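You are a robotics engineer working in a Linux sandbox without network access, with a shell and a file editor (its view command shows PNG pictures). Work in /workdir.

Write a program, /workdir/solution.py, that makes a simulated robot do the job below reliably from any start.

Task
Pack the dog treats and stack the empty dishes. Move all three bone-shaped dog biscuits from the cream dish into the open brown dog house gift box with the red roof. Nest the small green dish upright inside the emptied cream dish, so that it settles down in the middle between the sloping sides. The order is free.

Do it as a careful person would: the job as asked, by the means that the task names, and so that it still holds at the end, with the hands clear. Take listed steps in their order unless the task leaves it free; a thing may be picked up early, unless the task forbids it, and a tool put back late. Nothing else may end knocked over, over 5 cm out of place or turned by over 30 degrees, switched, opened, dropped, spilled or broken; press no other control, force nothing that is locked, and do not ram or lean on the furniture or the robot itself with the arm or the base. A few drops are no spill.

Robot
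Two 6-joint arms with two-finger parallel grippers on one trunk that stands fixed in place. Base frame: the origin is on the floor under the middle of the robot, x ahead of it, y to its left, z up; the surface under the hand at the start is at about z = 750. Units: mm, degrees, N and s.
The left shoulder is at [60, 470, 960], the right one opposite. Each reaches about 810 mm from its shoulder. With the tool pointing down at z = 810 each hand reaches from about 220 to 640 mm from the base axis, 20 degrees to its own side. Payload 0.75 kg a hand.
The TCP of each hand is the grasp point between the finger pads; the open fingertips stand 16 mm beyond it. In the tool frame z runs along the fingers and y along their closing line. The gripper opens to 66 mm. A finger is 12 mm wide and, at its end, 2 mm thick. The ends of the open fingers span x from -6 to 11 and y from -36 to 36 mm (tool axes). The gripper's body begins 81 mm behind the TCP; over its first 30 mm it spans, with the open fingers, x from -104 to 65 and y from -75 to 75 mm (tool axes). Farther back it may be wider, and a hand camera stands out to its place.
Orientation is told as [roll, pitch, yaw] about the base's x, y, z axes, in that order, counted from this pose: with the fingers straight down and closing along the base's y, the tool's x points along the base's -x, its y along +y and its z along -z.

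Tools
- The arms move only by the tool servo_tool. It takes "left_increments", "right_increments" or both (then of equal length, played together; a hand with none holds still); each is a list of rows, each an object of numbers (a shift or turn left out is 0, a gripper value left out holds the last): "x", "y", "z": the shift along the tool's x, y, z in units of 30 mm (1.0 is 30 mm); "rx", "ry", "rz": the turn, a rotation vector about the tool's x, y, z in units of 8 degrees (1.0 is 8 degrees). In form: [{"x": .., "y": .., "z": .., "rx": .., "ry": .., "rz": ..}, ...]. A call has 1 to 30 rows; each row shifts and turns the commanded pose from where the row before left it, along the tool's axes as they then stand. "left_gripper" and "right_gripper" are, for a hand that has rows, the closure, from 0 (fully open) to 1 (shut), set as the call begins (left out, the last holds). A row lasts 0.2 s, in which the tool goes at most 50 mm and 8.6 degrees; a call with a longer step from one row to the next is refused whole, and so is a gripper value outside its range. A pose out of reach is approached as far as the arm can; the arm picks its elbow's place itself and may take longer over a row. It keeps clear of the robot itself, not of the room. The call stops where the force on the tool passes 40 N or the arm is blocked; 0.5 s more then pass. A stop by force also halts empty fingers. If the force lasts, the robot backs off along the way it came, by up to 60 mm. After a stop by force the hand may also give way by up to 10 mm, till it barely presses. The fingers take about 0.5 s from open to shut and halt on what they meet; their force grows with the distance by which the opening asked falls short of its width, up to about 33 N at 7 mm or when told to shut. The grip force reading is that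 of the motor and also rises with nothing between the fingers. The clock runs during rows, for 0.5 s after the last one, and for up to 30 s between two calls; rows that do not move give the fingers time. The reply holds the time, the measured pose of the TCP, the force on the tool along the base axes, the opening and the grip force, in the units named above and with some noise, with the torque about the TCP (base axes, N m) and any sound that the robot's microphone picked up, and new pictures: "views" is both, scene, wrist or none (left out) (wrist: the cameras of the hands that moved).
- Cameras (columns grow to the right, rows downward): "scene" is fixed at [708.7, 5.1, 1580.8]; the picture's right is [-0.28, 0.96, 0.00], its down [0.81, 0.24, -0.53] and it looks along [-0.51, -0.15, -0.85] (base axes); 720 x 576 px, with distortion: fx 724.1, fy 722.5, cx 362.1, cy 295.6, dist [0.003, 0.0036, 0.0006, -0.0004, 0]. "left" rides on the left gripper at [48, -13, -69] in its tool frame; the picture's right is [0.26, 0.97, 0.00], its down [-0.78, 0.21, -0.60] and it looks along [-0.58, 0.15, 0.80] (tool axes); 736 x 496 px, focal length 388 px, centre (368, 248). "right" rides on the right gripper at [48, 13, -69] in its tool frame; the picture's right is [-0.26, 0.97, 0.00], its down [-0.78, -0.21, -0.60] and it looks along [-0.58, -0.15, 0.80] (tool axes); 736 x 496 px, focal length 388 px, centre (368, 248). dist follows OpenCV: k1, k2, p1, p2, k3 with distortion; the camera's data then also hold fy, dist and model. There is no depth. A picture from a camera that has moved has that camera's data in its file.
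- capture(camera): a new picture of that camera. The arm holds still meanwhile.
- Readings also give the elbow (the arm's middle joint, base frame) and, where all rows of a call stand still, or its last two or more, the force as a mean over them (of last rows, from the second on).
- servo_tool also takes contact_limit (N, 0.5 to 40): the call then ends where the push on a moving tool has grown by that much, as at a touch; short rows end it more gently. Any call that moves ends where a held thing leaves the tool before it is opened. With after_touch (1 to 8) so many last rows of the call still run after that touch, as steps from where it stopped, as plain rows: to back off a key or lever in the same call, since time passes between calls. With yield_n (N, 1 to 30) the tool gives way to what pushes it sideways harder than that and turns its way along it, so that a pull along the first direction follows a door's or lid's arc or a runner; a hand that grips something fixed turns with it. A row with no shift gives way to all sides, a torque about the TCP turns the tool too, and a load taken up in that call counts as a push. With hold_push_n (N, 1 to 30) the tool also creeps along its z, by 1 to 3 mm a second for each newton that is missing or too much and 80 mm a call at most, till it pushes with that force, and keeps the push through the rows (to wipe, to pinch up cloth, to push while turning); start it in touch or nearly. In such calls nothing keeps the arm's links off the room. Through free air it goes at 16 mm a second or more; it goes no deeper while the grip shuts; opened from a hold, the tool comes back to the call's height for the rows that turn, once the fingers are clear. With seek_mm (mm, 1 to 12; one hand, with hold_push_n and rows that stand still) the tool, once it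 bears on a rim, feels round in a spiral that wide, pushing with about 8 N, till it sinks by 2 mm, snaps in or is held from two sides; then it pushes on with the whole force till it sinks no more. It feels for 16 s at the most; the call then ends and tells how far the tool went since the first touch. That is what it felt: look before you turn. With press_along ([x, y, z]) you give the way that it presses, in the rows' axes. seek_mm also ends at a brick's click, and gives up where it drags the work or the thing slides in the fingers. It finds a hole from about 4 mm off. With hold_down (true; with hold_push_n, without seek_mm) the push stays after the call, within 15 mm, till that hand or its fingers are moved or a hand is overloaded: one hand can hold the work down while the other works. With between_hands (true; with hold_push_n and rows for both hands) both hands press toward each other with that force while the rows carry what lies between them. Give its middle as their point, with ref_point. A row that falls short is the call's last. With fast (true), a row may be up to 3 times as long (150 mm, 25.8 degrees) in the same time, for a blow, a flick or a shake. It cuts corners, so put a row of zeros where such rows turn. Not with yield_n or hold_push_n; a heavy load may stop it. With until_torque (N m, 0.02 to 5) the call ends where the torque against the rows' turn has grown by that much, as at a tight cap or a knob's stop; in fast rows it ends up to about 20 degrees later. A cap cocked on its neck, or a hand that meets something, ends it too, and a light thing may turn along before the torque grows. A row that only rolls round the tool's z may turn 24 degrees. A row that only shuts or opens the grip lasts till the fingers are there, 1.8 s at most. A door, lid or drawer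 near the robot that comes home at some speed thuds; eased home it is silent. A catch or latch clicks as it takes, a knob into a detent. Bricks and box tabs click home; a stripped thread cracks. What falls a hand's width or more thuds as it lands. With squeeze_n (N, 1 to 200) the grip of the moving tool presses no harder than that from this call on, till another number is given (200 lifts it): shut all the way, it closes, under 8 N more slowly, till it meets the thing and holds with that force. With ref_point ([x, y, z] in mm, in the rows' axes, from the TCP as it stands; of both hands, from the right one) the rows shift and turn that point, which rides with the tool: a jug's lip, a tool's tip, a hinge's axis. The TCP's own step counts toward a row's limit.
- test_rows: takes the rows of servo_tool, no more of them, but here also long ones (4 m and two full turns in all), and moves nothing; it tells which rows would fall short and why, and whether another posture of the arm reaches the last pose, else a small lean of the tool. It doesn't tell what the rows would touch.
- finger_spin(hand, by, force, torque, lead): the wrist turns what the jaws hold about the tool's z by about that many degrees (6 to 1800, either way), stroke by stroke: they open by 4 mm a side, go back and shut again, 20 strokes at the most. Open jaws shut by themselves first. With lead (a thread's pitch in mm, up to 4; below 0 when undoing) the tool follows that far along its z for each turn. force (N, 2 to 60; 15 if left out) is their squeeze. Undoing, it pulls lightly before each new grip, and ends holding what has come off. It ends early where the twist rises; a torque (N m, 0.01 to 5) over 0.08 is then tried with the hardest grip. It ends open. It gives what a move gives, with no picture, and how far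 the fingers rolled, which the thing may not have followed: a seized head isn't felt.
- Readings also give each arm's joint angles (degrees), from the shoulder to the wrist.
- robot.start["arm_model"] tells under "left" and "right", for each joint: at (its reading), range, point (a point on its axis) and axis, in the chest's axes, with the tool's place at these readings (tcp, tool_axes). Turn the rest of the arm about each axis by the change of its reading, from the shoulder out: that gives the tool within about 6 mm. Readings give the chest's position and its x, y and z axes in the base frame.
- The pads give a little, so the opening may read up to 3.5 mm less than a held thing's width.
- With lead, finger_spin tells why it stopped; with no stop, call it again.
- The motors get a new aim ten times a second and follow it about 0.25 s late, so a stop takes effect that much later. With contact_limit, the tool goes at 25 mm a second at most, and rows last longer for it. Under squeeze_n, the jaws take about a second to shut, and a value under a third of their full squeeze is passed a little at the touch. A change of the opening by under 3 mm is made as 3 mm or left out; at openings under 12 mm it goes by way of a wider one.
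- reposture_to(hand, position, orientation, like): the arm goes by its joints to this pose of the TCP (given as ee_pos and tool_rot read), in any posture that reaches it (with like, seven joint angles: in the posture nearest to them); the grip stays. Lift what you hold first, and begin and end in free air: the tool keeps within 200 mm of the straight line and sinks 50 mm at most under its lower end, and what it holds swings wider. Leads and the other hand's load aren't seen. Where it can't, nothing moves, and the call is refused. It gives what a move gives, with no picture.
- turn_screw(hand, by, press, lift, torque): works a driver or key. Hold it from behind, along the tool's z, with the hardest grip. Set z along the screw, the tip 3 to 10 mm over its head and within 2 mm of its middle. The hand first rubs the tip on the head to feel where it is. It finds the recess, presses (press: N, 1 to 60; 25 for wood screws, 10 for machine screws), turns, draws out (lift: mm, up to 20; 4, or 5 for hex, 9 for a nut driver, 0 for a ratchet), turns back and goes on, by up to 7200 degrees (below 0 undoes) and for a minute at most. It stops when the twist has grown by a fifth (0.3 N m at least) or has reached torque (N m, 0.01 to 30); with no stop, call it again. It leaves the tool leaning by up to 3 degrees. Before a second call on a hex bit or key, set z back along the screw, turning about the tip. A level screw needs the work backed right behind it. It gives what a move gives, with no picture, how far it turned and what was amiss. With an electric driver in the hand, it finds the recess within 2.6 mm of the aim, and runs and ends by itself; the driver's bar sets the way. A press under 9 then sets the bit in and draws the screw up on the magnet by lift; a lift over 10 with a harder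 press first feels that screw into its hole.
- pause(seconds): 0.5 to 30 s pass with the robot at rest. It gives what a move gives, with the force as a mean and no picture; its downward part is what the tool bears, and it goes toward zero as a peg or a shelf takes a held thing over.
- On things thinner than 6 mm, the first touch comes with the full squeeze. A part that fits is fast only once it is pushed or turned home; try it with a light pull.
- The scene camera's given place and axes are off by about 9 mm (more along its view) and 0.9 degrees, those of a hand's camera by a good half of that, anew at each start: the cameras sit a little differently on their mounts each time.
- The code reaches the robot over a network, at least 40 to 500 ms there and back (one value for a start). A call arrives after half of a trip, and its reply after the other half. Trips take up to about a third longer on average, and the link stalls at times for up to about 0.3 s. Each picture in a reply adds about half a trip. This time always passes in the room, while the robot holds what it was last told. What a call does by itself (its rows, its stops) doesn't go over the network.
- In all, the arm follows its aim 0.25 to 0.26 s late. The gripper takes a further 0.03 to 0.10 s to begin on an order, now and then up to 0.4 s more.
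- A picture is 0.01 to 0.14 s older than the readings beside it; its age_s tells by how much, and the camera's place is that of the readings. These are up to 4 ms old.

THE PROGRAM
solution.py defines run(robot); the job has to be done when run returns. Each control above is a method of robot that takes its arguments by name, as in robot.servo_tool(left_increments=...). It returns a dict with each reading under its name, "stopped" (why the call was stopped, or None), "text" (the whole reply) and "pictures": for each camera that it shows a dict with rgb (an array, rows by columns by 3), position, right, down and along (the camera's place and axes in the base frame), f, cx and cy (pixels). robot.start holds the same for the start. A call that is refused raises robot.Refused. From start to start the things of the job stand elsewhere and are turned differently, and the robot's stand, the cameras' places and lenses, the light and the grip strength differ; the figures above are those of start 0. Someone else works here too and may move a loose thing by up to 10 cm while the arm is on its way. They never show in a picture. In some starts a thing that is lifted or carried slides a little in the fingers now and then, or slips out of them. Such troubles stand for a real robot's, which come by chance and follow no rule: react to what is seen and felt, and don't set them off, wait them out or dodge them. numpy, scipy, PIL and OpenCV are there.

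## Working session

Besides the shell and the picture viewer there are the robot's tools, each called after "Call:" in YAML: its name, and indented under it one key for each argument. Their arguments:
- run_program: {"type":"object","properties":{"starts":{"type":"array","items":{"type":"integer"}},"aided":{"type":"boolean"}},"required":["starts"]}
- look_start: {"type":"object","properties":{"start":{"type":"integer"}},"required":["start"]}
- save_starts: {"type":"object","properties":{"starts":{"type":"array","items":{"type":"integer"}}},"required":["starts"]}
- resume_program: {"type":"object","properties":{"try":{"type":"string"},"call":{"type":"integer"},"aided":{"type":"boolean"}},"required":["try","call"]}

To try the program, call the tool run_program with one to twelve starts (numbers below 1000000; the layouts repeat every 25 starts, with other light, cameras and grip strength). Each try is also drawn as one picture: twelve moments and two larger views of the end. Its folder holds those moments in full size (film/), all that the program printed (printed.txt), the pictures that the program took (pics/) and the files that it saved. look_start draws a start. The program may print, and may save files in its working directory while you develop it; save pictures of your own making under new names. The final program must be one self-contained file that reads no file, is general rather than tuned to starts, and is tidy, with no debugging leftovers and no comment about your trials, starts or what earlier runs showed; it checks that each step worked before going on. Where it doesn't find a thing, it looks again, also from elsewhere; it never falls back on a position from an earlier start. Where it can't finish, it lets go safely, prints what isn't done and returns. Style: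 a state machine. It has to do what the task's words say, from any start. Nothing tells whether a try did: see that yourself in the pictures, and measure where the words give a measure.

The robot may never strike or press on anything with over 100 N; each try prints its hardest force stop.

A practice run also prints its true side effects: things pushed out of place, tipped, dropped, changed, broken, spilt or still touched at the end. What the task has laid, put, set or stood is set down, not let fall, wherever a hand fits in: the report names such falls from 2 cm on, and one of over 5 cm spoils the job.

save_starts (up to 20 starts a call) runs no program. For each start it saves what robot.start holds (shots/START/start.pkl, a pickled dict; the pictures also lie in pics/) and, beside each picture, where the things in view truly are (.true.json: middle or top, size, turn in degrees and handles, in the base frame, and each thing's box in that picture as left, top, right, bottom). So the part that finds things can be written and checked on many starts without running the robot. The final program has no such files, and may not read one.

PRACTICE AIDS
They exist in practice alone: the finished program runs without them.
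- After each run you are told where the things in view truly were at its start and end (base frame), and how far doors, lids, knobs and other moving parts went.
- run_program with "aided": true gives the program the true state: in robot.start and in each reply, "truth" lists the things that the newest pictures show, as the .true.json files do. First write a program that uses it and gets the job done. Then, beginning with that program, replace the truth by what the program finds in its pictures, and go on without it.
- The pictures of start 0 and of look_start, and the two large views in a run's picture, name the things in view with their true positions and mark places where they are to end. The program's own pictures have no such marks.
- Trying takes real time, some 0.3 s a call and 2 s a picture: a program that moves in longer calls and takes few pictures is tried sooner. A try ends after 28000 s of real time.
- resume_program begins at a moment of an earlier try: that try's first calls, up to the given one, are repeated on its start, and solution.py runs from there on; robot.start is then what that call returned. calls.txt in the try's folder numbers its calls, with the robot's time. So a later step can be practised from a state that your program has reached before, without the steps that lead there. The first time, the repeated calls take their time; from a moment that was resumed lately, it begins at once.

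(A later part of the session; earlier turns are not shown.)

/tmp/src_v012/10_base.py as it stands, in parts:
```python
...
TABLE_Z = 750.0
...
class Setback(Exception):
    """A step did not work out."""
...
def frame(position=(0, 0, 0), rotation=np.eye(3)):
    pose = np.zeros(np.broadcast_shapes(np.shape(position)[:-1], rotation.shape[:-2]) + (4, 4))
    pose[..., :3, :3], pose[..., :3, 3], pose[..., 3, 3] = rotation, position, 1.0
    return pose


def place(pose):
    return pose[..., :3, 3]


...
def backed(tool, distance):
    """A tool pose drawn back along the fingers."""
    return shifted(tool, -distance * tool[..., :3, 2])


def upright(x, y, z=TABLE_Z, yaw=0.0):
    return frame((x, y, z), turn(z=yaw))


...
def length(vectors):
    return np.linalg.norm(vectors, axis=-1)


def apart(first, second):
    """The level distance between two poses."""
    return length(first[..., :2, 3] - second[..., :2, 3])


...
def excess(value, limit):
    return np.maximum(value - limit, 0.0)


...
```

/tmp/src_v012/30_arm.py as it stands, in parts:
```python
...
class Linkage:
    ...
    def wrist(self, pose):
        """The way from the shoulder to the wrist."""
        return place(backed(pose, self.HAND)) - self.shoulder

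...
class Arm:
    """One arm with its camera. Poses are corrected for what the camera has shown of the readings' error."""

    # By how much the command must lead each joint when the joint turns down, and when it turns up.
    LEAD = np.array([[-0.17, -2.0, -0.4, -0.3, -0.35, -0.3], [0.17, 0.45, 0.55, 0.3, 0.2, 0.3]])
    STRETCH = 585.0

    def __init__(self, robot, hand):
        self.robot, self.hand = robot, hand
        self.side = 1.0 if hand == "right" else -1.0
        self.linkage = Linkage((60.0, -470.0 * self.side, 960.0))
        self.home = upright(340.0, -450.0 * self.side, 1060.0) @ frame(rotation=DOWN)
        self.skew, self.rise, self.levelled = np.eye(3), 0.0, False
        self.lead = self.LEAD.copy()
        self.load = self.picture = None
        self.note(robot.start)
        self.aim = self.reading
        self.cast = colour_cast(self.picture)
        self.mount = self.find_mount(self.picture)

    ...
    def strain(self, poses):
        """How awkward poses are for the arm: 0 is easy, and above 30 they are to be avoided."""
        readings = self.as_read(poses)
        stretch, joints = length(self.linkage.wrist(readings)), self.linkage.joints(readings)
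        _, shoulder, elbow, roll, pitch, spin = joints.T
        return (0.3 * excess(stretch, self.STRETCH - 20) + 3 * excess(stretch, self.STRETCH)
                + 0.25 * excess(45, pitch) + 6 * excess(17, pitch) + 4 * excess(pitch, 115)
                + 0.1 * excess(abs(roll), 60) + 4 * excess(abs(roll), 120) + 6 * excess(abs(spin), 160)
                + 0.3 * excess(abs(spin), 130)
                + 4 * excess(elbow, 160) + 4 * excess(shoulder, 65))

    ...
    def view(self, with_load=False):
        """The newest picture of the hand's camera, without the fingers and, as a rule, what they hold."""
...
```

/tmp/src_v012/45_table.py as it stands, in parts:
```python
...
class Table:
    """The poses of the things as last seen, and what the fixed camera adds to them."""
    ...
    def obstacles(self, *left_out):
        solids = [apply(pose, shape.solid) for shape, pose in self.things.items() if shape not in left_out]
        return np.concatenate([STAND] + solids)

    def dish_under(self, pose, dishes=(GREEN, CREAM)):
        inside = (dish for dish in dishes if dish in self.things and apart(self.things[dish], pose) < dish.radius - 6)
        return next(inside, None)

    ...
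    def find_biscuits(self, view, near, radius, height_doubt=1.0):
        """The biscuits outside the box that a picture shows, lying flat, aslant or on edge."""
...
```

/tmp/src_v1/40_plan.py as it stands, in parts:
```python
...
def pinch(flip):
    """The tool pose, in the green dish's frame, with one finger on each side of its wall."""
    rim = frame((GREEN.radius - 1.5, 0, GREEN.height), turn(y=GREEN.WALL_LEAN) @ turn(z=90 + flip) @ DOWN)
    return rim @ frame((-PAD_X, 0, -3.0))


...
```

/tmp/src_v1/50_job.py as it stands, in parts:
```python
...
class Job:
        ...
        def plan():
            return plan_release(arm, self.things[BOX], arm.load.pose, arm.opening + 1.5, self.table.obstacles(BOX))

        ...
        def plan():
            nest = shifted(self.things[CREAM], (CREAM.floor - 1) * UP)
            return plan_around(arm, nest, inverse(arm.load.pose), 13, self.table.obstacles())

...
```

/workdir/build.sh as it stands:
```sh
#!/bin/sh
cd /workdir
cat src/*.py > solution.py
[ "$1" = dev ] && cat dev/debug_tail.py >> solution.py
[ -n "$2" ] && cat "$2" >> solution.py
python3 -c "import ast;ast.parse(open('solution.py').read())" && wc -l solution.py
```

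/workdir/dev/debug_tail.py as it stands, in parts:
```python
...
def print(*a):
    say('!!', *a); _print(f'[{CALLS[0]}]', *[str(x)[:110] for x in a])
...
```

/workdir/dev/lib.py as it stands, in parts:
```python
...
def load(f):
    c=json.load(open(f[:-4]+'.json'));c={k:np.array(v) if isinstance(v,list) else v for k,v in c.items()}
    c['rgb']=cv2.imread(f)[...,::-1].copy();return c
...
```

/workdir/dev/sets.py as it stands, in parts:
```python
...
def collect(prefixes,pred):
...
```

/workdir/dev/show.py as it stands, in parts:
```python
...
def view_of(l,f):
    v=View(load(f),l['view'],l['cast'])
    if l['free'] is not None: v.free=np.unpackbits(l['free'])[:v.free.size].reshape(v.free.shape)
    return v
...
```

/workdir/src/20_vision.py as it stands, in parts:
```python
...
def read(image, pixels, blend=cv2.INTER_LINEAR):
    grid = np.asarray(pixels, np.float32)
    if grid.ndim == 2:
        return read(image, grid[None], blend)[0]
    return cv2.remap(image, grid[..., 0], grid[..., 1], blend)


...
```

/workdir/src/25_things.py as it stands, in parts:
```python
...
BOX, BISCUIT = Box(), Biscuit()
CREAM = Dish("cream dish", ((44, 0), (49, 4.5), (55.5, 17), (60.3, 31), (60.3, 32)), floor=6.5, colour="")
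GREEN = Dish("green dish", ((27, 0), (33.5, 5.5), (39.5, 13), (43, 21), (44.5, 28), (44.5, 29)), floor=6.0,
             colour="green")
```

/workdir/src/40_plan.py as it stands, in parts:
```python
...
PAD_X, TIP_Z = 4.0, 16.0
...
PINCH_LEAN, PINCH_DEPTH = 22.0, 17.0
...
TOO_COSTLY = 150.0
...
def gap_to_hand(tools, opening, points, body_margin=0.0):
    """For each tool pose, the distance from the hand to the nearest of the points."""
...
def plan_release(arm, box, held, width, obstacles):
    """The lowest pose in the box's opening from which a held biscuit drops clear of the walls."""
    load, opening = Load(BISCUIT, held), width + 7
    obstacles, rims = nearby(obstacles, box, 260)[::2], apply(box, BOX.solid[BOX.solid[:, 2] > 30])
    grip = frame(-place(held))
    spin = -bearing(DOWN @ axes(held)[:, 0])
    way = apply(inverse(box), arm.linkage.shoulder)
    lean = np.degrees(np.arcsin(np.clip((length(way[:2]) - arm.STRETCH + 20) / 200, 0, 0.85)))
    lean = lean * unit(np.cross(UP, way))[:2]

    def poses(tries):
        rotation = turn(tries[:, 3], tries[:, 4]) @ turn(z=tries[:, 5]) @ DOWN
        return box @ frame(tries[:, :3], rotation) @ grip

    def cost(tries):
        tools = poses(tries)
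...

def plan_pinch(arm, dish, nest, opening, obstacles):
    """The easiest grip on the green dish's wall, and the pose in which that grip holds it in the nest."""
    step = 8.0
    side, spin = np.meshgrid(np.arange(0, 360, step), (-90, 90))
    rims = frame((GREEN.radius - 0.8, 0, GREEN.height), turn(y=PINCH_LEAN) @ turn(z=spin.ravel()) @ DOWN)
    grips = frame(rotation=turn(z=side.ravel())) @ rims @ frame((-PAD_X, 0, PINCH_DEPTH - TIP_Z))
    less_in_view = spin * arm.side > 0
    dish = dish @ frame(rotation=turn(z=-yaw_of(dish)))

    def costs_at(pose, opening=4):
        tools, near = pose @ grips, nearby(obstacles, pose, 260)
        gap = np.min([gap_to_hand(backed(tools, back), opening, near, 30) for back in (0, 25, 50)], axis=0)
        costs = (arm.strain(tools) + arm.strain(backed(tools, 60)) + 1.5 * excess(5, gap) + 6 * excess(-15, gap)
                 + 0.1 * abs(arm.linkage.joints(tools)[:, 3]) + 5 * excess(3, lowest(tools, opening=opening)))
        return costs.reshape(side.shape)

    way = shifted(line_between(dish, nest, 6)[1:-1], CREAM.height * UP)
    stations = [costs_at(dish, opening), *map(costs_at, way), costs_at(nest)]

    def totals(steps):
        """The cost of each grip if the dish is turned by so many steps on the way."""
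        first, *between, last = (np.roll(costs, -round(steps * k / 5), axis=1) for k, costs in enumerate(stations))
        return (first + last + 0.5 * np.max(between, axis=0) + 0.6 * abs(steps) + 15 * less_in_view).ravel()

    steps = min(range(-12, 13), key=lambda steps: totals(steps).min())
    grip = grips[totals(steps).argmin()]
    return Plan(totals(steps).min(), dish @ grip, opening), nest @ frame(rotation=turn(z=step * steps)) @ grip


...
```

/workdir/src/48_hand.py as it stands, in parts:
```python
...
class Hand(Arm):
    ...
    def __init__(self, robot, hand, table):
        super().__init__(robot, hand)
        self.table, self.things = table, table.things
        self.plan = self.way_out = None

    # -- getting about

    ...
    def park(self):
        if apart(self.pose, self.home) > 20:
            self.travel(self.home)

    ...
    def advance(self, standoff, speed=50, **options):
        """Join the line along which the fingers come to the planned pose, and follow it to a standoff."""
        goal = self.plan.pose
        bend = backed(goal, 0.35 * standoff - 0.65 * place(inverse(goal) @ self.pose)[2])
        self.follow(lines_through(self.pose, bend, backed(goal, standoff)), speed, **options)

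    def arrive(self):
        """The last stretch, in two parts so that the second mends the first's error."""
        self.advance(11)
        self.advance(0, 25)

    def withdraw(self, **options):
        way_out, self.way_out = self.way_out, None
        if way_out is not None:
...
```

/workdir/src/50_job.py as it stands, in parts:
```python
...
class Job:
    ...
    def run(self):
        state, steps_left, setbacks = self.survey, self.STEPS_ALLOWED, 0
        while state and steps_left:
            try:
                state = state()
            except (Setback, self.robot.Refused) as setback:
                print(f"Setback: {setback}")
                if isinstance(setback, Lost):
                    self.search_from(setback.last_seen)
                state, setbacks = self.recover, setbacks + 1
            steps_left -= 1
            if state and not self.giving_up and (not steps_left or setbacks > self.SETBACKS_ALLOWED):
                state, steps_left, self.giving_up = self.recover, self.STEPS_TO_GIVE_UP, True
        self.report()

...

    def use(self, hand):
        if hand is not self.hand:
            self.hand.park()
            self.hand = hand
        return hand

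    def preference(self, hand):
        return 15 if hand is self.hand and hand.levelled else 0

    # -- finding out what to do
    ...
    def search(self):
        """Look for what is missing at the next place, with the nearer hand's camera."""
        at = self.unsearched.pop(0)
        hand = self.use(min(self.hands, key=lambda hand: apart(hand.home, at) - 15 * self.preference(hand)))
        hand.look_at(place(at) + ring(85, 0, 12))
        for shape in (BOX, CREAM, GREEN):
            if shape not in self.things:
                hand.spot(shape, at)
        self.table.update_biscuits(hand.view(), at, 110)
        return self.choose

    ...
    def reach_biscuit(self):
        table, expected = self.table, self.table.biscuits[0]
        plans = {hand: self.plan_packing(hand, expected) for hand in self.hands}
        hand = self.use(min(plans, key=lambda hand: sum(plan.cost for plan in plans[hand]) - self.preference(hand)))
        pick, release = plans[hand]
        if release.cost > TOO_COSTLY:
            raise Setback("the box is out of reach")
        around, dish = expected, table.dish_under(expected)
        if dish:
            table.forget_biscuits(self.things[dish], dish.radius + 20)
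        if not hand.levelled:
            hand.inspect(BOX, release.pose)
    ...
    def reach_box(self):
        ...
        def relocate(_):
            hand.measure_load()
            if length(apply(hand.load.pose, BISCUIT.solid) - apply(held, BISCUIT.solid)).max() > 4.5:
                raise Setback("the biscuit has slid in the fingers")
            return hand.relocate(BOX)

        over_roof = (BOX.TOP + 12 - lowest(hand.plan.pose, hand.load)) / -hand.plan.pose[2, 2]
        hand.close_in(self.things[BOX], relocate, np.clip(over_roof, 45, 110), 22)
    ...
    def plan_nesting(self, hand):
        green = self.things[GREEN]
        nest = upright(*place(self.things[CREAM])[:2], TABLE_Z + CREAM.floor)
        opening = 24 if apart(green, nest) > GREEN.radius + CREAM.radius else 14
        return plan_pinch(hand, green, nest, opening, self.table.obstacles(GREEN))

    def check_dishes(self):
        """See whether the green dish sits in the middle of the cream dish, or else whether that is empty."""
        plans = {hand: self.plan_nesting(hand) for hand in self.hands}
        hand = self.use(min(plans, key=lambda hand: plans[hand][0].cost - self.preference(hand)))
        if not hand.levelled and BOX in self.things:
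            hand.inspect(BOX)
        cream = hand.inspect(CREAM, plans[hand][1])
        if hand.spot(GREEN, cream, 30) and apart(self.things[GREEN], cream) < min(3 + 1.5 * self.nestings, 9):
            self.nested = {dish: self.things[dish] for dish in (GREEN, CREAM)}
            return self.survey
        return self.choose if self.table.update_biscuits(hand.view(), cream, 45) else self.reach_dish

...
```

```bash
cd /workdir && python3 - <<'EOF'
from dev.ed import sub
import re
# --- arm: stretch limit that shrinks after a stop by force
sub(30,'''    STRETCH = 585.0

''','''
''')
sub(30,'''        self.lead = self.LEAD.copy()
''','''        self.lead, self.stretch = self.LEAD.copy(), 585.0
''')
s=open('src/30_arm.py').read().replace('self.STRETCH','self.stretch');open('src/30_arm.py','w').write(s)
sub(40,'arm.STRETCH','arm.stretch')
sub(30,'''                self.aim = self.reading
                raise Setback(f"the {self.hand} arm stopped: {self.reply['stopped'] or 'out of reach'}")
''','''                self.halt(self.reply["stopped"] or "out of reach")

    def halt(self, reason):
        """Take note of a stop. Friction reads as force on an outstretched arm, which then keeps shorter."""
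        self.aim = self.reading
        if "force" in reason and length(self.linkage.wrist(self.reading)) > self.stretch - 30:
            self.stretch = max(self.stretch - 12, 545.0)
        raise Setback(f"the {self.hand} arm stopped: {reason}")
''')
# --- pinch
sub(40,'''def plan_pinch(arm, dish, nest, opening, obstacles):
    """The easiest grip on the green dish's wall, and the pose in which that grip holds it in the nest."""
    step = 8.0
''','''def plan_pinch(arm, dish, nest, obstacles):
    """The easiest grip on the green dish's wall, and the pose in which that grip holds it in the nest."""
    step, cramped = 8.0, apart(dish, nest) < GREEN.radius + CREAM.radius
    opening, depth = (12, PINCH_DEPTH - 3) if cramped else (24, PINCH_DEPTH)
''')
sub(40,'frame((-PAD_X, 0, PINCH_DEPTH - TIP_Z))','frame((-PAD_X, 0, depth - TIP_Z))')
sub(40,'''        costs = (arm.strain(tools) + arm.strain(backed(tools, 60)) + 1.5 * excess(5, gap) + 6 * excess(-15, gap)
''','''        costs = (arm.strain(tools) + arm.strain(backed(tools, 60)) + 1.5 * excess(5, gap) + 6 * excess(-15, gap)
                 + 2 * excess(4, gap_to_hand(tools, opening, near)) ** 2
''')
sub(50,'''        green = self.things[GREEN]
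        nest = upright(*place(self.things[CREAM])[:2], TABLE_Z + CREAM.floor)
        opening = 24 if apart(green, nest) > GREEN.radius + CREAM.radius else 14
        return plan_pinch(hand, green, nest, opening, self.table.obstacles(GREEN))
''','''        nest = upright(*place(self.things[CREAM])[:2], TABLE_Z + CREAM.floor)
        return plan_pinch(hand, self.things[GREEN], nest, self.table.obstacles(GREEN))
''')
# --- arrive
sub(48,'''        self.advance(11)
        self.advance(0, 25)
''','''        self.advance(11)
        self.advance(0, 25)
        if length(place(self.pose) - place(self.plan.pose)) > 6.5:
            raise Setback("something is in the way of the fingers")
''')
sub(48,'''        self.plan = self.way_out = None
''','''        self.plan = self.way_out = None
        self.setbacks = 0
''')
# --- choice of hand
sub(50,'''                state, setbacks = self.recover, setbacks + 1
''','''                self.hand.setbacks += 1
                state, setbacks = self.recover, setbacks + 1
''')
sub(50,'''    def use(self, hand):
        if hand is not self.hand:
            self.hand.park()
            self.hand = hand
        return hand

    def preference(self, hand):
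        return 15 if hand is self.hand and hand.levelled else 0
''','''    def use_easiest(self, costs):
        """Take the hand for which a step costs least. One at work is kept on, unless it keeps failing."""
        def dislike(hand):
            at_work = hand is self.hand and hand.levelled
            return costs[hand] + 100 * excess(costs[hand], TOO_COSTLY) + 30 * excess(hand.setbacks, 2) - 15 * at_work

        easiest = min(self.hands, key=dislike)
        if easiest is not self.hand:
            self.hand.park()
            self.hand = easiest
        return easiest
''')
sub(50,'''self.use(min(self.hands, key=lambda hand: apart(hand.home, at) - 15 * self.preference(hand)))''','''self.use_easiest({hand: apart(hand.home, at) / 15 for hand in self.hands})''')
sub(50,'''self.use(min(plans, key=lambda hand: sum(plan.cost for plan in plans[hand]) - self.preference(hand)))''','''self.use_easiest({hand: pick.cost + release.cost for hand, (pick, release) in plans.items()})''')
sub(50,'''self.use(min(plans, key=lambda hand: plans[hand][0].cost - self.preference(hand)))''','''self.use_easiest({hand: pinch.cost for hand, (pinch, _) in plans.items()})''')
sub(50,'''        hand.relocate(BOX)
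        self.packed += 1
''','''        strays = self.table.find_biscuits(hand.view(), place(hand.relocate(BOX)), 100)
        if not all(map(self.table.dish_under, strays)):
            raise Setback("a biscuit lies beside the box")
        self.packed, hand.setbacks = self.packed + 1, 0
''')
EOF
sed -i 's/T=truth(s);t0=time.time()\n    job/&/' dev/t_plan.py; grep -n STRETCH src/* dev/*.py | head; python3 -m dev.t_plan
```

```text
 0 | pick   5 rel   34 at [  2. -16.  61.] lean 16 g 5.7 | pick   5 rel   56 at [-11. -16.  93.] lean 41 g 5.6 | dish 63 L 938 side 30 q [ 26.  49. -47.] [27. 38. 24.] clear 37 strain 2 0.8s
 1 | pick   6 rel   44 at [  7. -16.  84.] lean 13 g 5.8 | pick  49 rel   70 at [  6. -16.  89.] lean 57 g 5.8 | dish 51 L 1235 side -30 q [-37.  20. -24.] [-26.  56.  -0.] clear 34 strain 5 1.0s
 2 | pick   4 rel   46 at [ -2. -16.  84.] lean 23 g 5.7 | pick  25 rel   34 at [  0. -15.  56.] lean 30 g 5.7 | dish 36 L 1242 side -30 q [-30.  46.  42.] [-21.  76.  28.] clear 52 strain 0 0.8s
 3 | pick   9 rel   37 at [ -1. -16.  58.] lean 39 g 5.8 | pick  14 rel   57 at [-12. -16.  99.] lean 33 g 5.6 | dish 37 L 896 side -30 q [-31.  46.  27.] [-24.  64.  -2.] clear 78 strain 0 0.8s
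 4 | pick  18 rel   74 at [ 11. -16. 106.] lean 50 g 6.4 | pick   4 rel   43 at [ -5. -16.  77.] lean 28 g 5.5 | dish 40 L 445 side -30 q [-32.  45.  26.] [-23.  66.  -5.] clear 49 strain 0 0.7s
 5 | pick   6 rel   60 at [-12. -16.  98.] lean 39 g 5.5 | pick   6 rel   46 at [  2. -16.  86.] lean 16 g 5.5 | dish 38 L 924 side -30 q [-30.  46.  37.] [-25.  63.   4.] clear 43 strain 0 0.7s
 6 | pick   4 rel   71 at [-10. -16. 108.] lean 50 g 5.9 | pick  25 rel  265 at [ 13. -14. 144.] lean 70 g 15.2 | dish 35 L 537 side -30 q [-19.  57.  57.] [-21.  76.  28.] clear 42 strain 0 0.7s
 7 | pick   4 rel   34 at [ -4. -15.  61.] lean 20 g 5.6 | pick   4 rel   39 at [  6. -15.  64.] lean 35 g 5.6 | dish 38 L 46 side -30 q [-18.  67.  52.] [-25.  63.   4.] clear 28 strain 0 0.8s
 8 | pick   4 rel   48 at [ -3. -16.  85.] lean 29 g 5.5 | pick   4 rel   37 at [ -0. -15.  56.] lean 31 g 5.6 | dish 38 L 985 side -30 q [-28.  47.  44.] [-25.  63.   4.] clear 34 strain 0 0.7s
 9 | pick   7 rel   95 at [-11. -17. 122.] lean 69 g 19.3 | pick   4 rel   57 at [-12. -16.  99.] lean 37 g 5.6 | dish 50 L 211 side 30 q [ 28.  48. -42.] [23. 70. -5.] clear 87 strain 0 0.6s
10 | pick  18 rel   53 at [  6. -16.  74.] lean 54 g 5.6 | pick   6 rel   50 at [ -2. -16.  88.] lean 22 g 5.6 | dish 40 L 45 side -30 q [-23.  61.  38.] [-23.  66.  -5.] clear 37 strain 0 0.8s
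11 | pick   7 rel   42 at [ -2. -16.  77.] lean 12 g 6.2 | pick   4 rel   32 at [ -1. -16.  60.] lean 18 g 5.5 | dish 66 L 167 side 30 q [ 28.  47. -46.] [ 3. 30. 84.] clear 38 strain 4 0.8s
12 | pick   6 rel   36 at [  1. -16.  69.] lean  8 g 5.6 | pick  12 rel   41 at [  4. -16.  76.] lean 19 g 5.9 | dish 53 L 87 side -30 q [-22.  60.  45.] [-15.  89.  50.] clear 38 strain 1 0.9s
13 | pick   9 rel   47 at [  4. -16.  79.] lean 44 g 6.0 | pick  14 rel   35 at [ -0. -14.  56.] lean 37 g 5.5 | dish 37 L 945 side -30 q [-31.  46.  26.] [-24.  64.  -2.] clear 82 strain 0 0.8s
14 | pick   4 rel   44 at [  5. -16.  78.] lean 28 g 5.5 | pick  25 rel   65 at [-11. -15. 100.] lean 47 g 11.6 | dish 34 L 550 side -30 q [-30.  48.  32.] [-21.  76.  28.] clear 52 strain 0 0.8s
15 | pick  18 rel  322 at [-15. -16. 150.] lean 77 g 6.2 | pick   4 rel   53 at [  9. -16.  95.] lean 28 g 5.5 | dish 38 L 37 side -30 q [-30.  45.   3.] [-23.  66.  -5.] clear 50 strain 0 0.7s
16 | pick   4 rel   58 at [ 11. -16.  96.] lean 34 g 5.5 | pick   4 rel   33 at [ -1. -16.  60.] lean 17 g 5.6 | dish 37 L 57 side -30 q [-24.  58.  39.] [-25.  63.   4.] clear 38 strain 0 0.8s
17 | pick   7 rel   48 at [ -1. -16.  85.] lean 30 g 5.6 | pick   6 rel   49 at [ -2. -16.  87.] lean 24 g 5.9 | dish 37 L 720 side -30 q [-32.  45.  21.] [-25.  63.   4.] clear 44 strain 0 0.8s
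18 | pick  18 rel   41 at [ 10. -16.  71.] lean 30 g 5.5 | pick  12 rel   49 at [ -2. -16.  87.] lean 29 g 5.6 | dish 38 L 41 side -30 q [-31.  42.   3.] [-23.  66.  -5.] clear 28 strain 0 0.9s
19 | pick   7 rel   52 at [ 10. -16.  95.] lean 24 g 5.6 | pick   6 rel   33 at [ -0. -15.  60.] lean 19 g 5.7 | dish 38 L 45 side -30 q [-17.  68.  51.] [-25.  63.   4.] clear 30 strain 0 0.9s
20 | pick   6 rel   34 at [ -1. -16.  59.] lean 16 g 5.5 | pick   6 rel   65 at [-11. -16. 101.] lean 37 g 5.6 | dish 38 L 852 side -30 q [-29.  48.  36.] [-25.  63.   4.] clear 44 strain 0 0.8s
21 | pick   7 rel   38 at [  1. -15.  55.] lean 32 g 5.9 | pick   4 rel   37 at [  5. -16.  68.] lean 11 g 5.8 | dish 50 L 53 side 30 q [ 28.  52. -25.] [23. 70. -5.] clear 48 strain 0 0.8s
22 | pick  18 rel   91 at [-16. -16. 105.] lean 56 g 8.4 | pick   4 rel   51 at [ -2. -16.  91.] lean 24 g 5.6 | dish 40 L 47 side -30 q [-23.  60.  39.] [-23.  66.  -5.] clear 33 strain 0 0.8s
23 | pick   7 rel   72 at [ 11. -16. 105.] lean 48 g 15.2 | pick   7 rel   33 at [ -2. -16.  60.] lean 13 g 5.6 | dish 37 L 838 side -30 q [-31.  46.  29.] [-25.  63.   4.] clear 44 strain 0 0.8s
24 | pick   4 rel   44 at [ 10. -16.  79.] lean 28 g 5.5 | pick  12 rel   67 at [  8. -15. 100.] lean 44 g 11.8 | dish 50 L 1209 side -30 q [ 1. 70. 92.] [ 17.  83. 135.] clear 23 strain 1 0.7s
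```

```bash
cd /workdir && cat > dev/t_tmp.py <<'EOF'
from dev.show import *
from dev.sets import collect
class R: start=pickle.load(open('/workdir/shots/0/start.pkl','rb'))
T=Table(R);n=0;t0=time.time()
for l in collect(['011','012'],lambda l:l['name']=='BOX' and l['spread'][0]==6):
    v=view_of(l,l['file']);T.things={BOX:l['pose']};n+=1
    c=l['truth'].get('treat dis')
    if c: T.things[CREAM]=upright(*c[0][:2])
    f=T.find_biscuits(v,place(l['pose']),100)
    if f: print(l['run'],l['call'],[(place(p).round(),bool(T.dish_under(p))) for p in f],l['truth'].get('dog biscu'))
print(n,time.time()-t0)
EOF
python3 -m dev.t_tmp; ./build.sh dev
```

```text
012_start101 11 [(array([422., -53., 760.]), True)] [(535.0, -121.0, 877.0, -24.0, 12), (400.0, -53.0, 761.0, -92.0, 0), (423.0, -56.0, 761.0, -86.0, 0)]
012_start101 16 [(array([422., -52., 761.]), True)] [(546.0, -116.0, 755.0, -26.0, 0), (400.0, -53.0, 761.0, -92.0, 0), (423.0, -56.0, 761.0, -86.0, 0)]
012_start101 26 [(array([421., -55., 761.]), True)] [(546.0, -116.0, 755.0, -26.0, 0), (536.0, -119.0, 852.0, 156.0, 13), (422.0, -58.0, 761.0, -86.0, 0)]
012_start119 12 [(array([378.,  -6., 760.]), True)] [(471.0, 63.0, 880.0, 8.0, 26), (350.0, 0.0, 761.0, -94.0, 0), (372.0, -4.0, 761.0, -88.0, 0)]
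012_start119 13 [(array([378.,  -6., 760.]), True)] [(479.0, 61.0, 880.0, 8.0, 24), (350.0, 0.0, 761.0, -94.0, 0), (372.0, -4.0, 761.0, -88.0, 0)]
012_start119 14 [(array([376.,  -7., 760.]), True)] [(485.0, 35.0, 825.0, 8.0, 24), (350.0, 0.0, 761.0, -94.0, 0), (372.0, -4.0, 761.0, -88.0, 0)]
012_start119 18 [(array([378.,  -6., 760.]), True)] [(486.0, 25.0, 755.0, 0.0, 0), (350.0, 0.0, 761.0, -94.0, 0), (372.0, -4.0, 761.0, -88.0, 0)]
162 23.817834854125977
1687 solution.py
```

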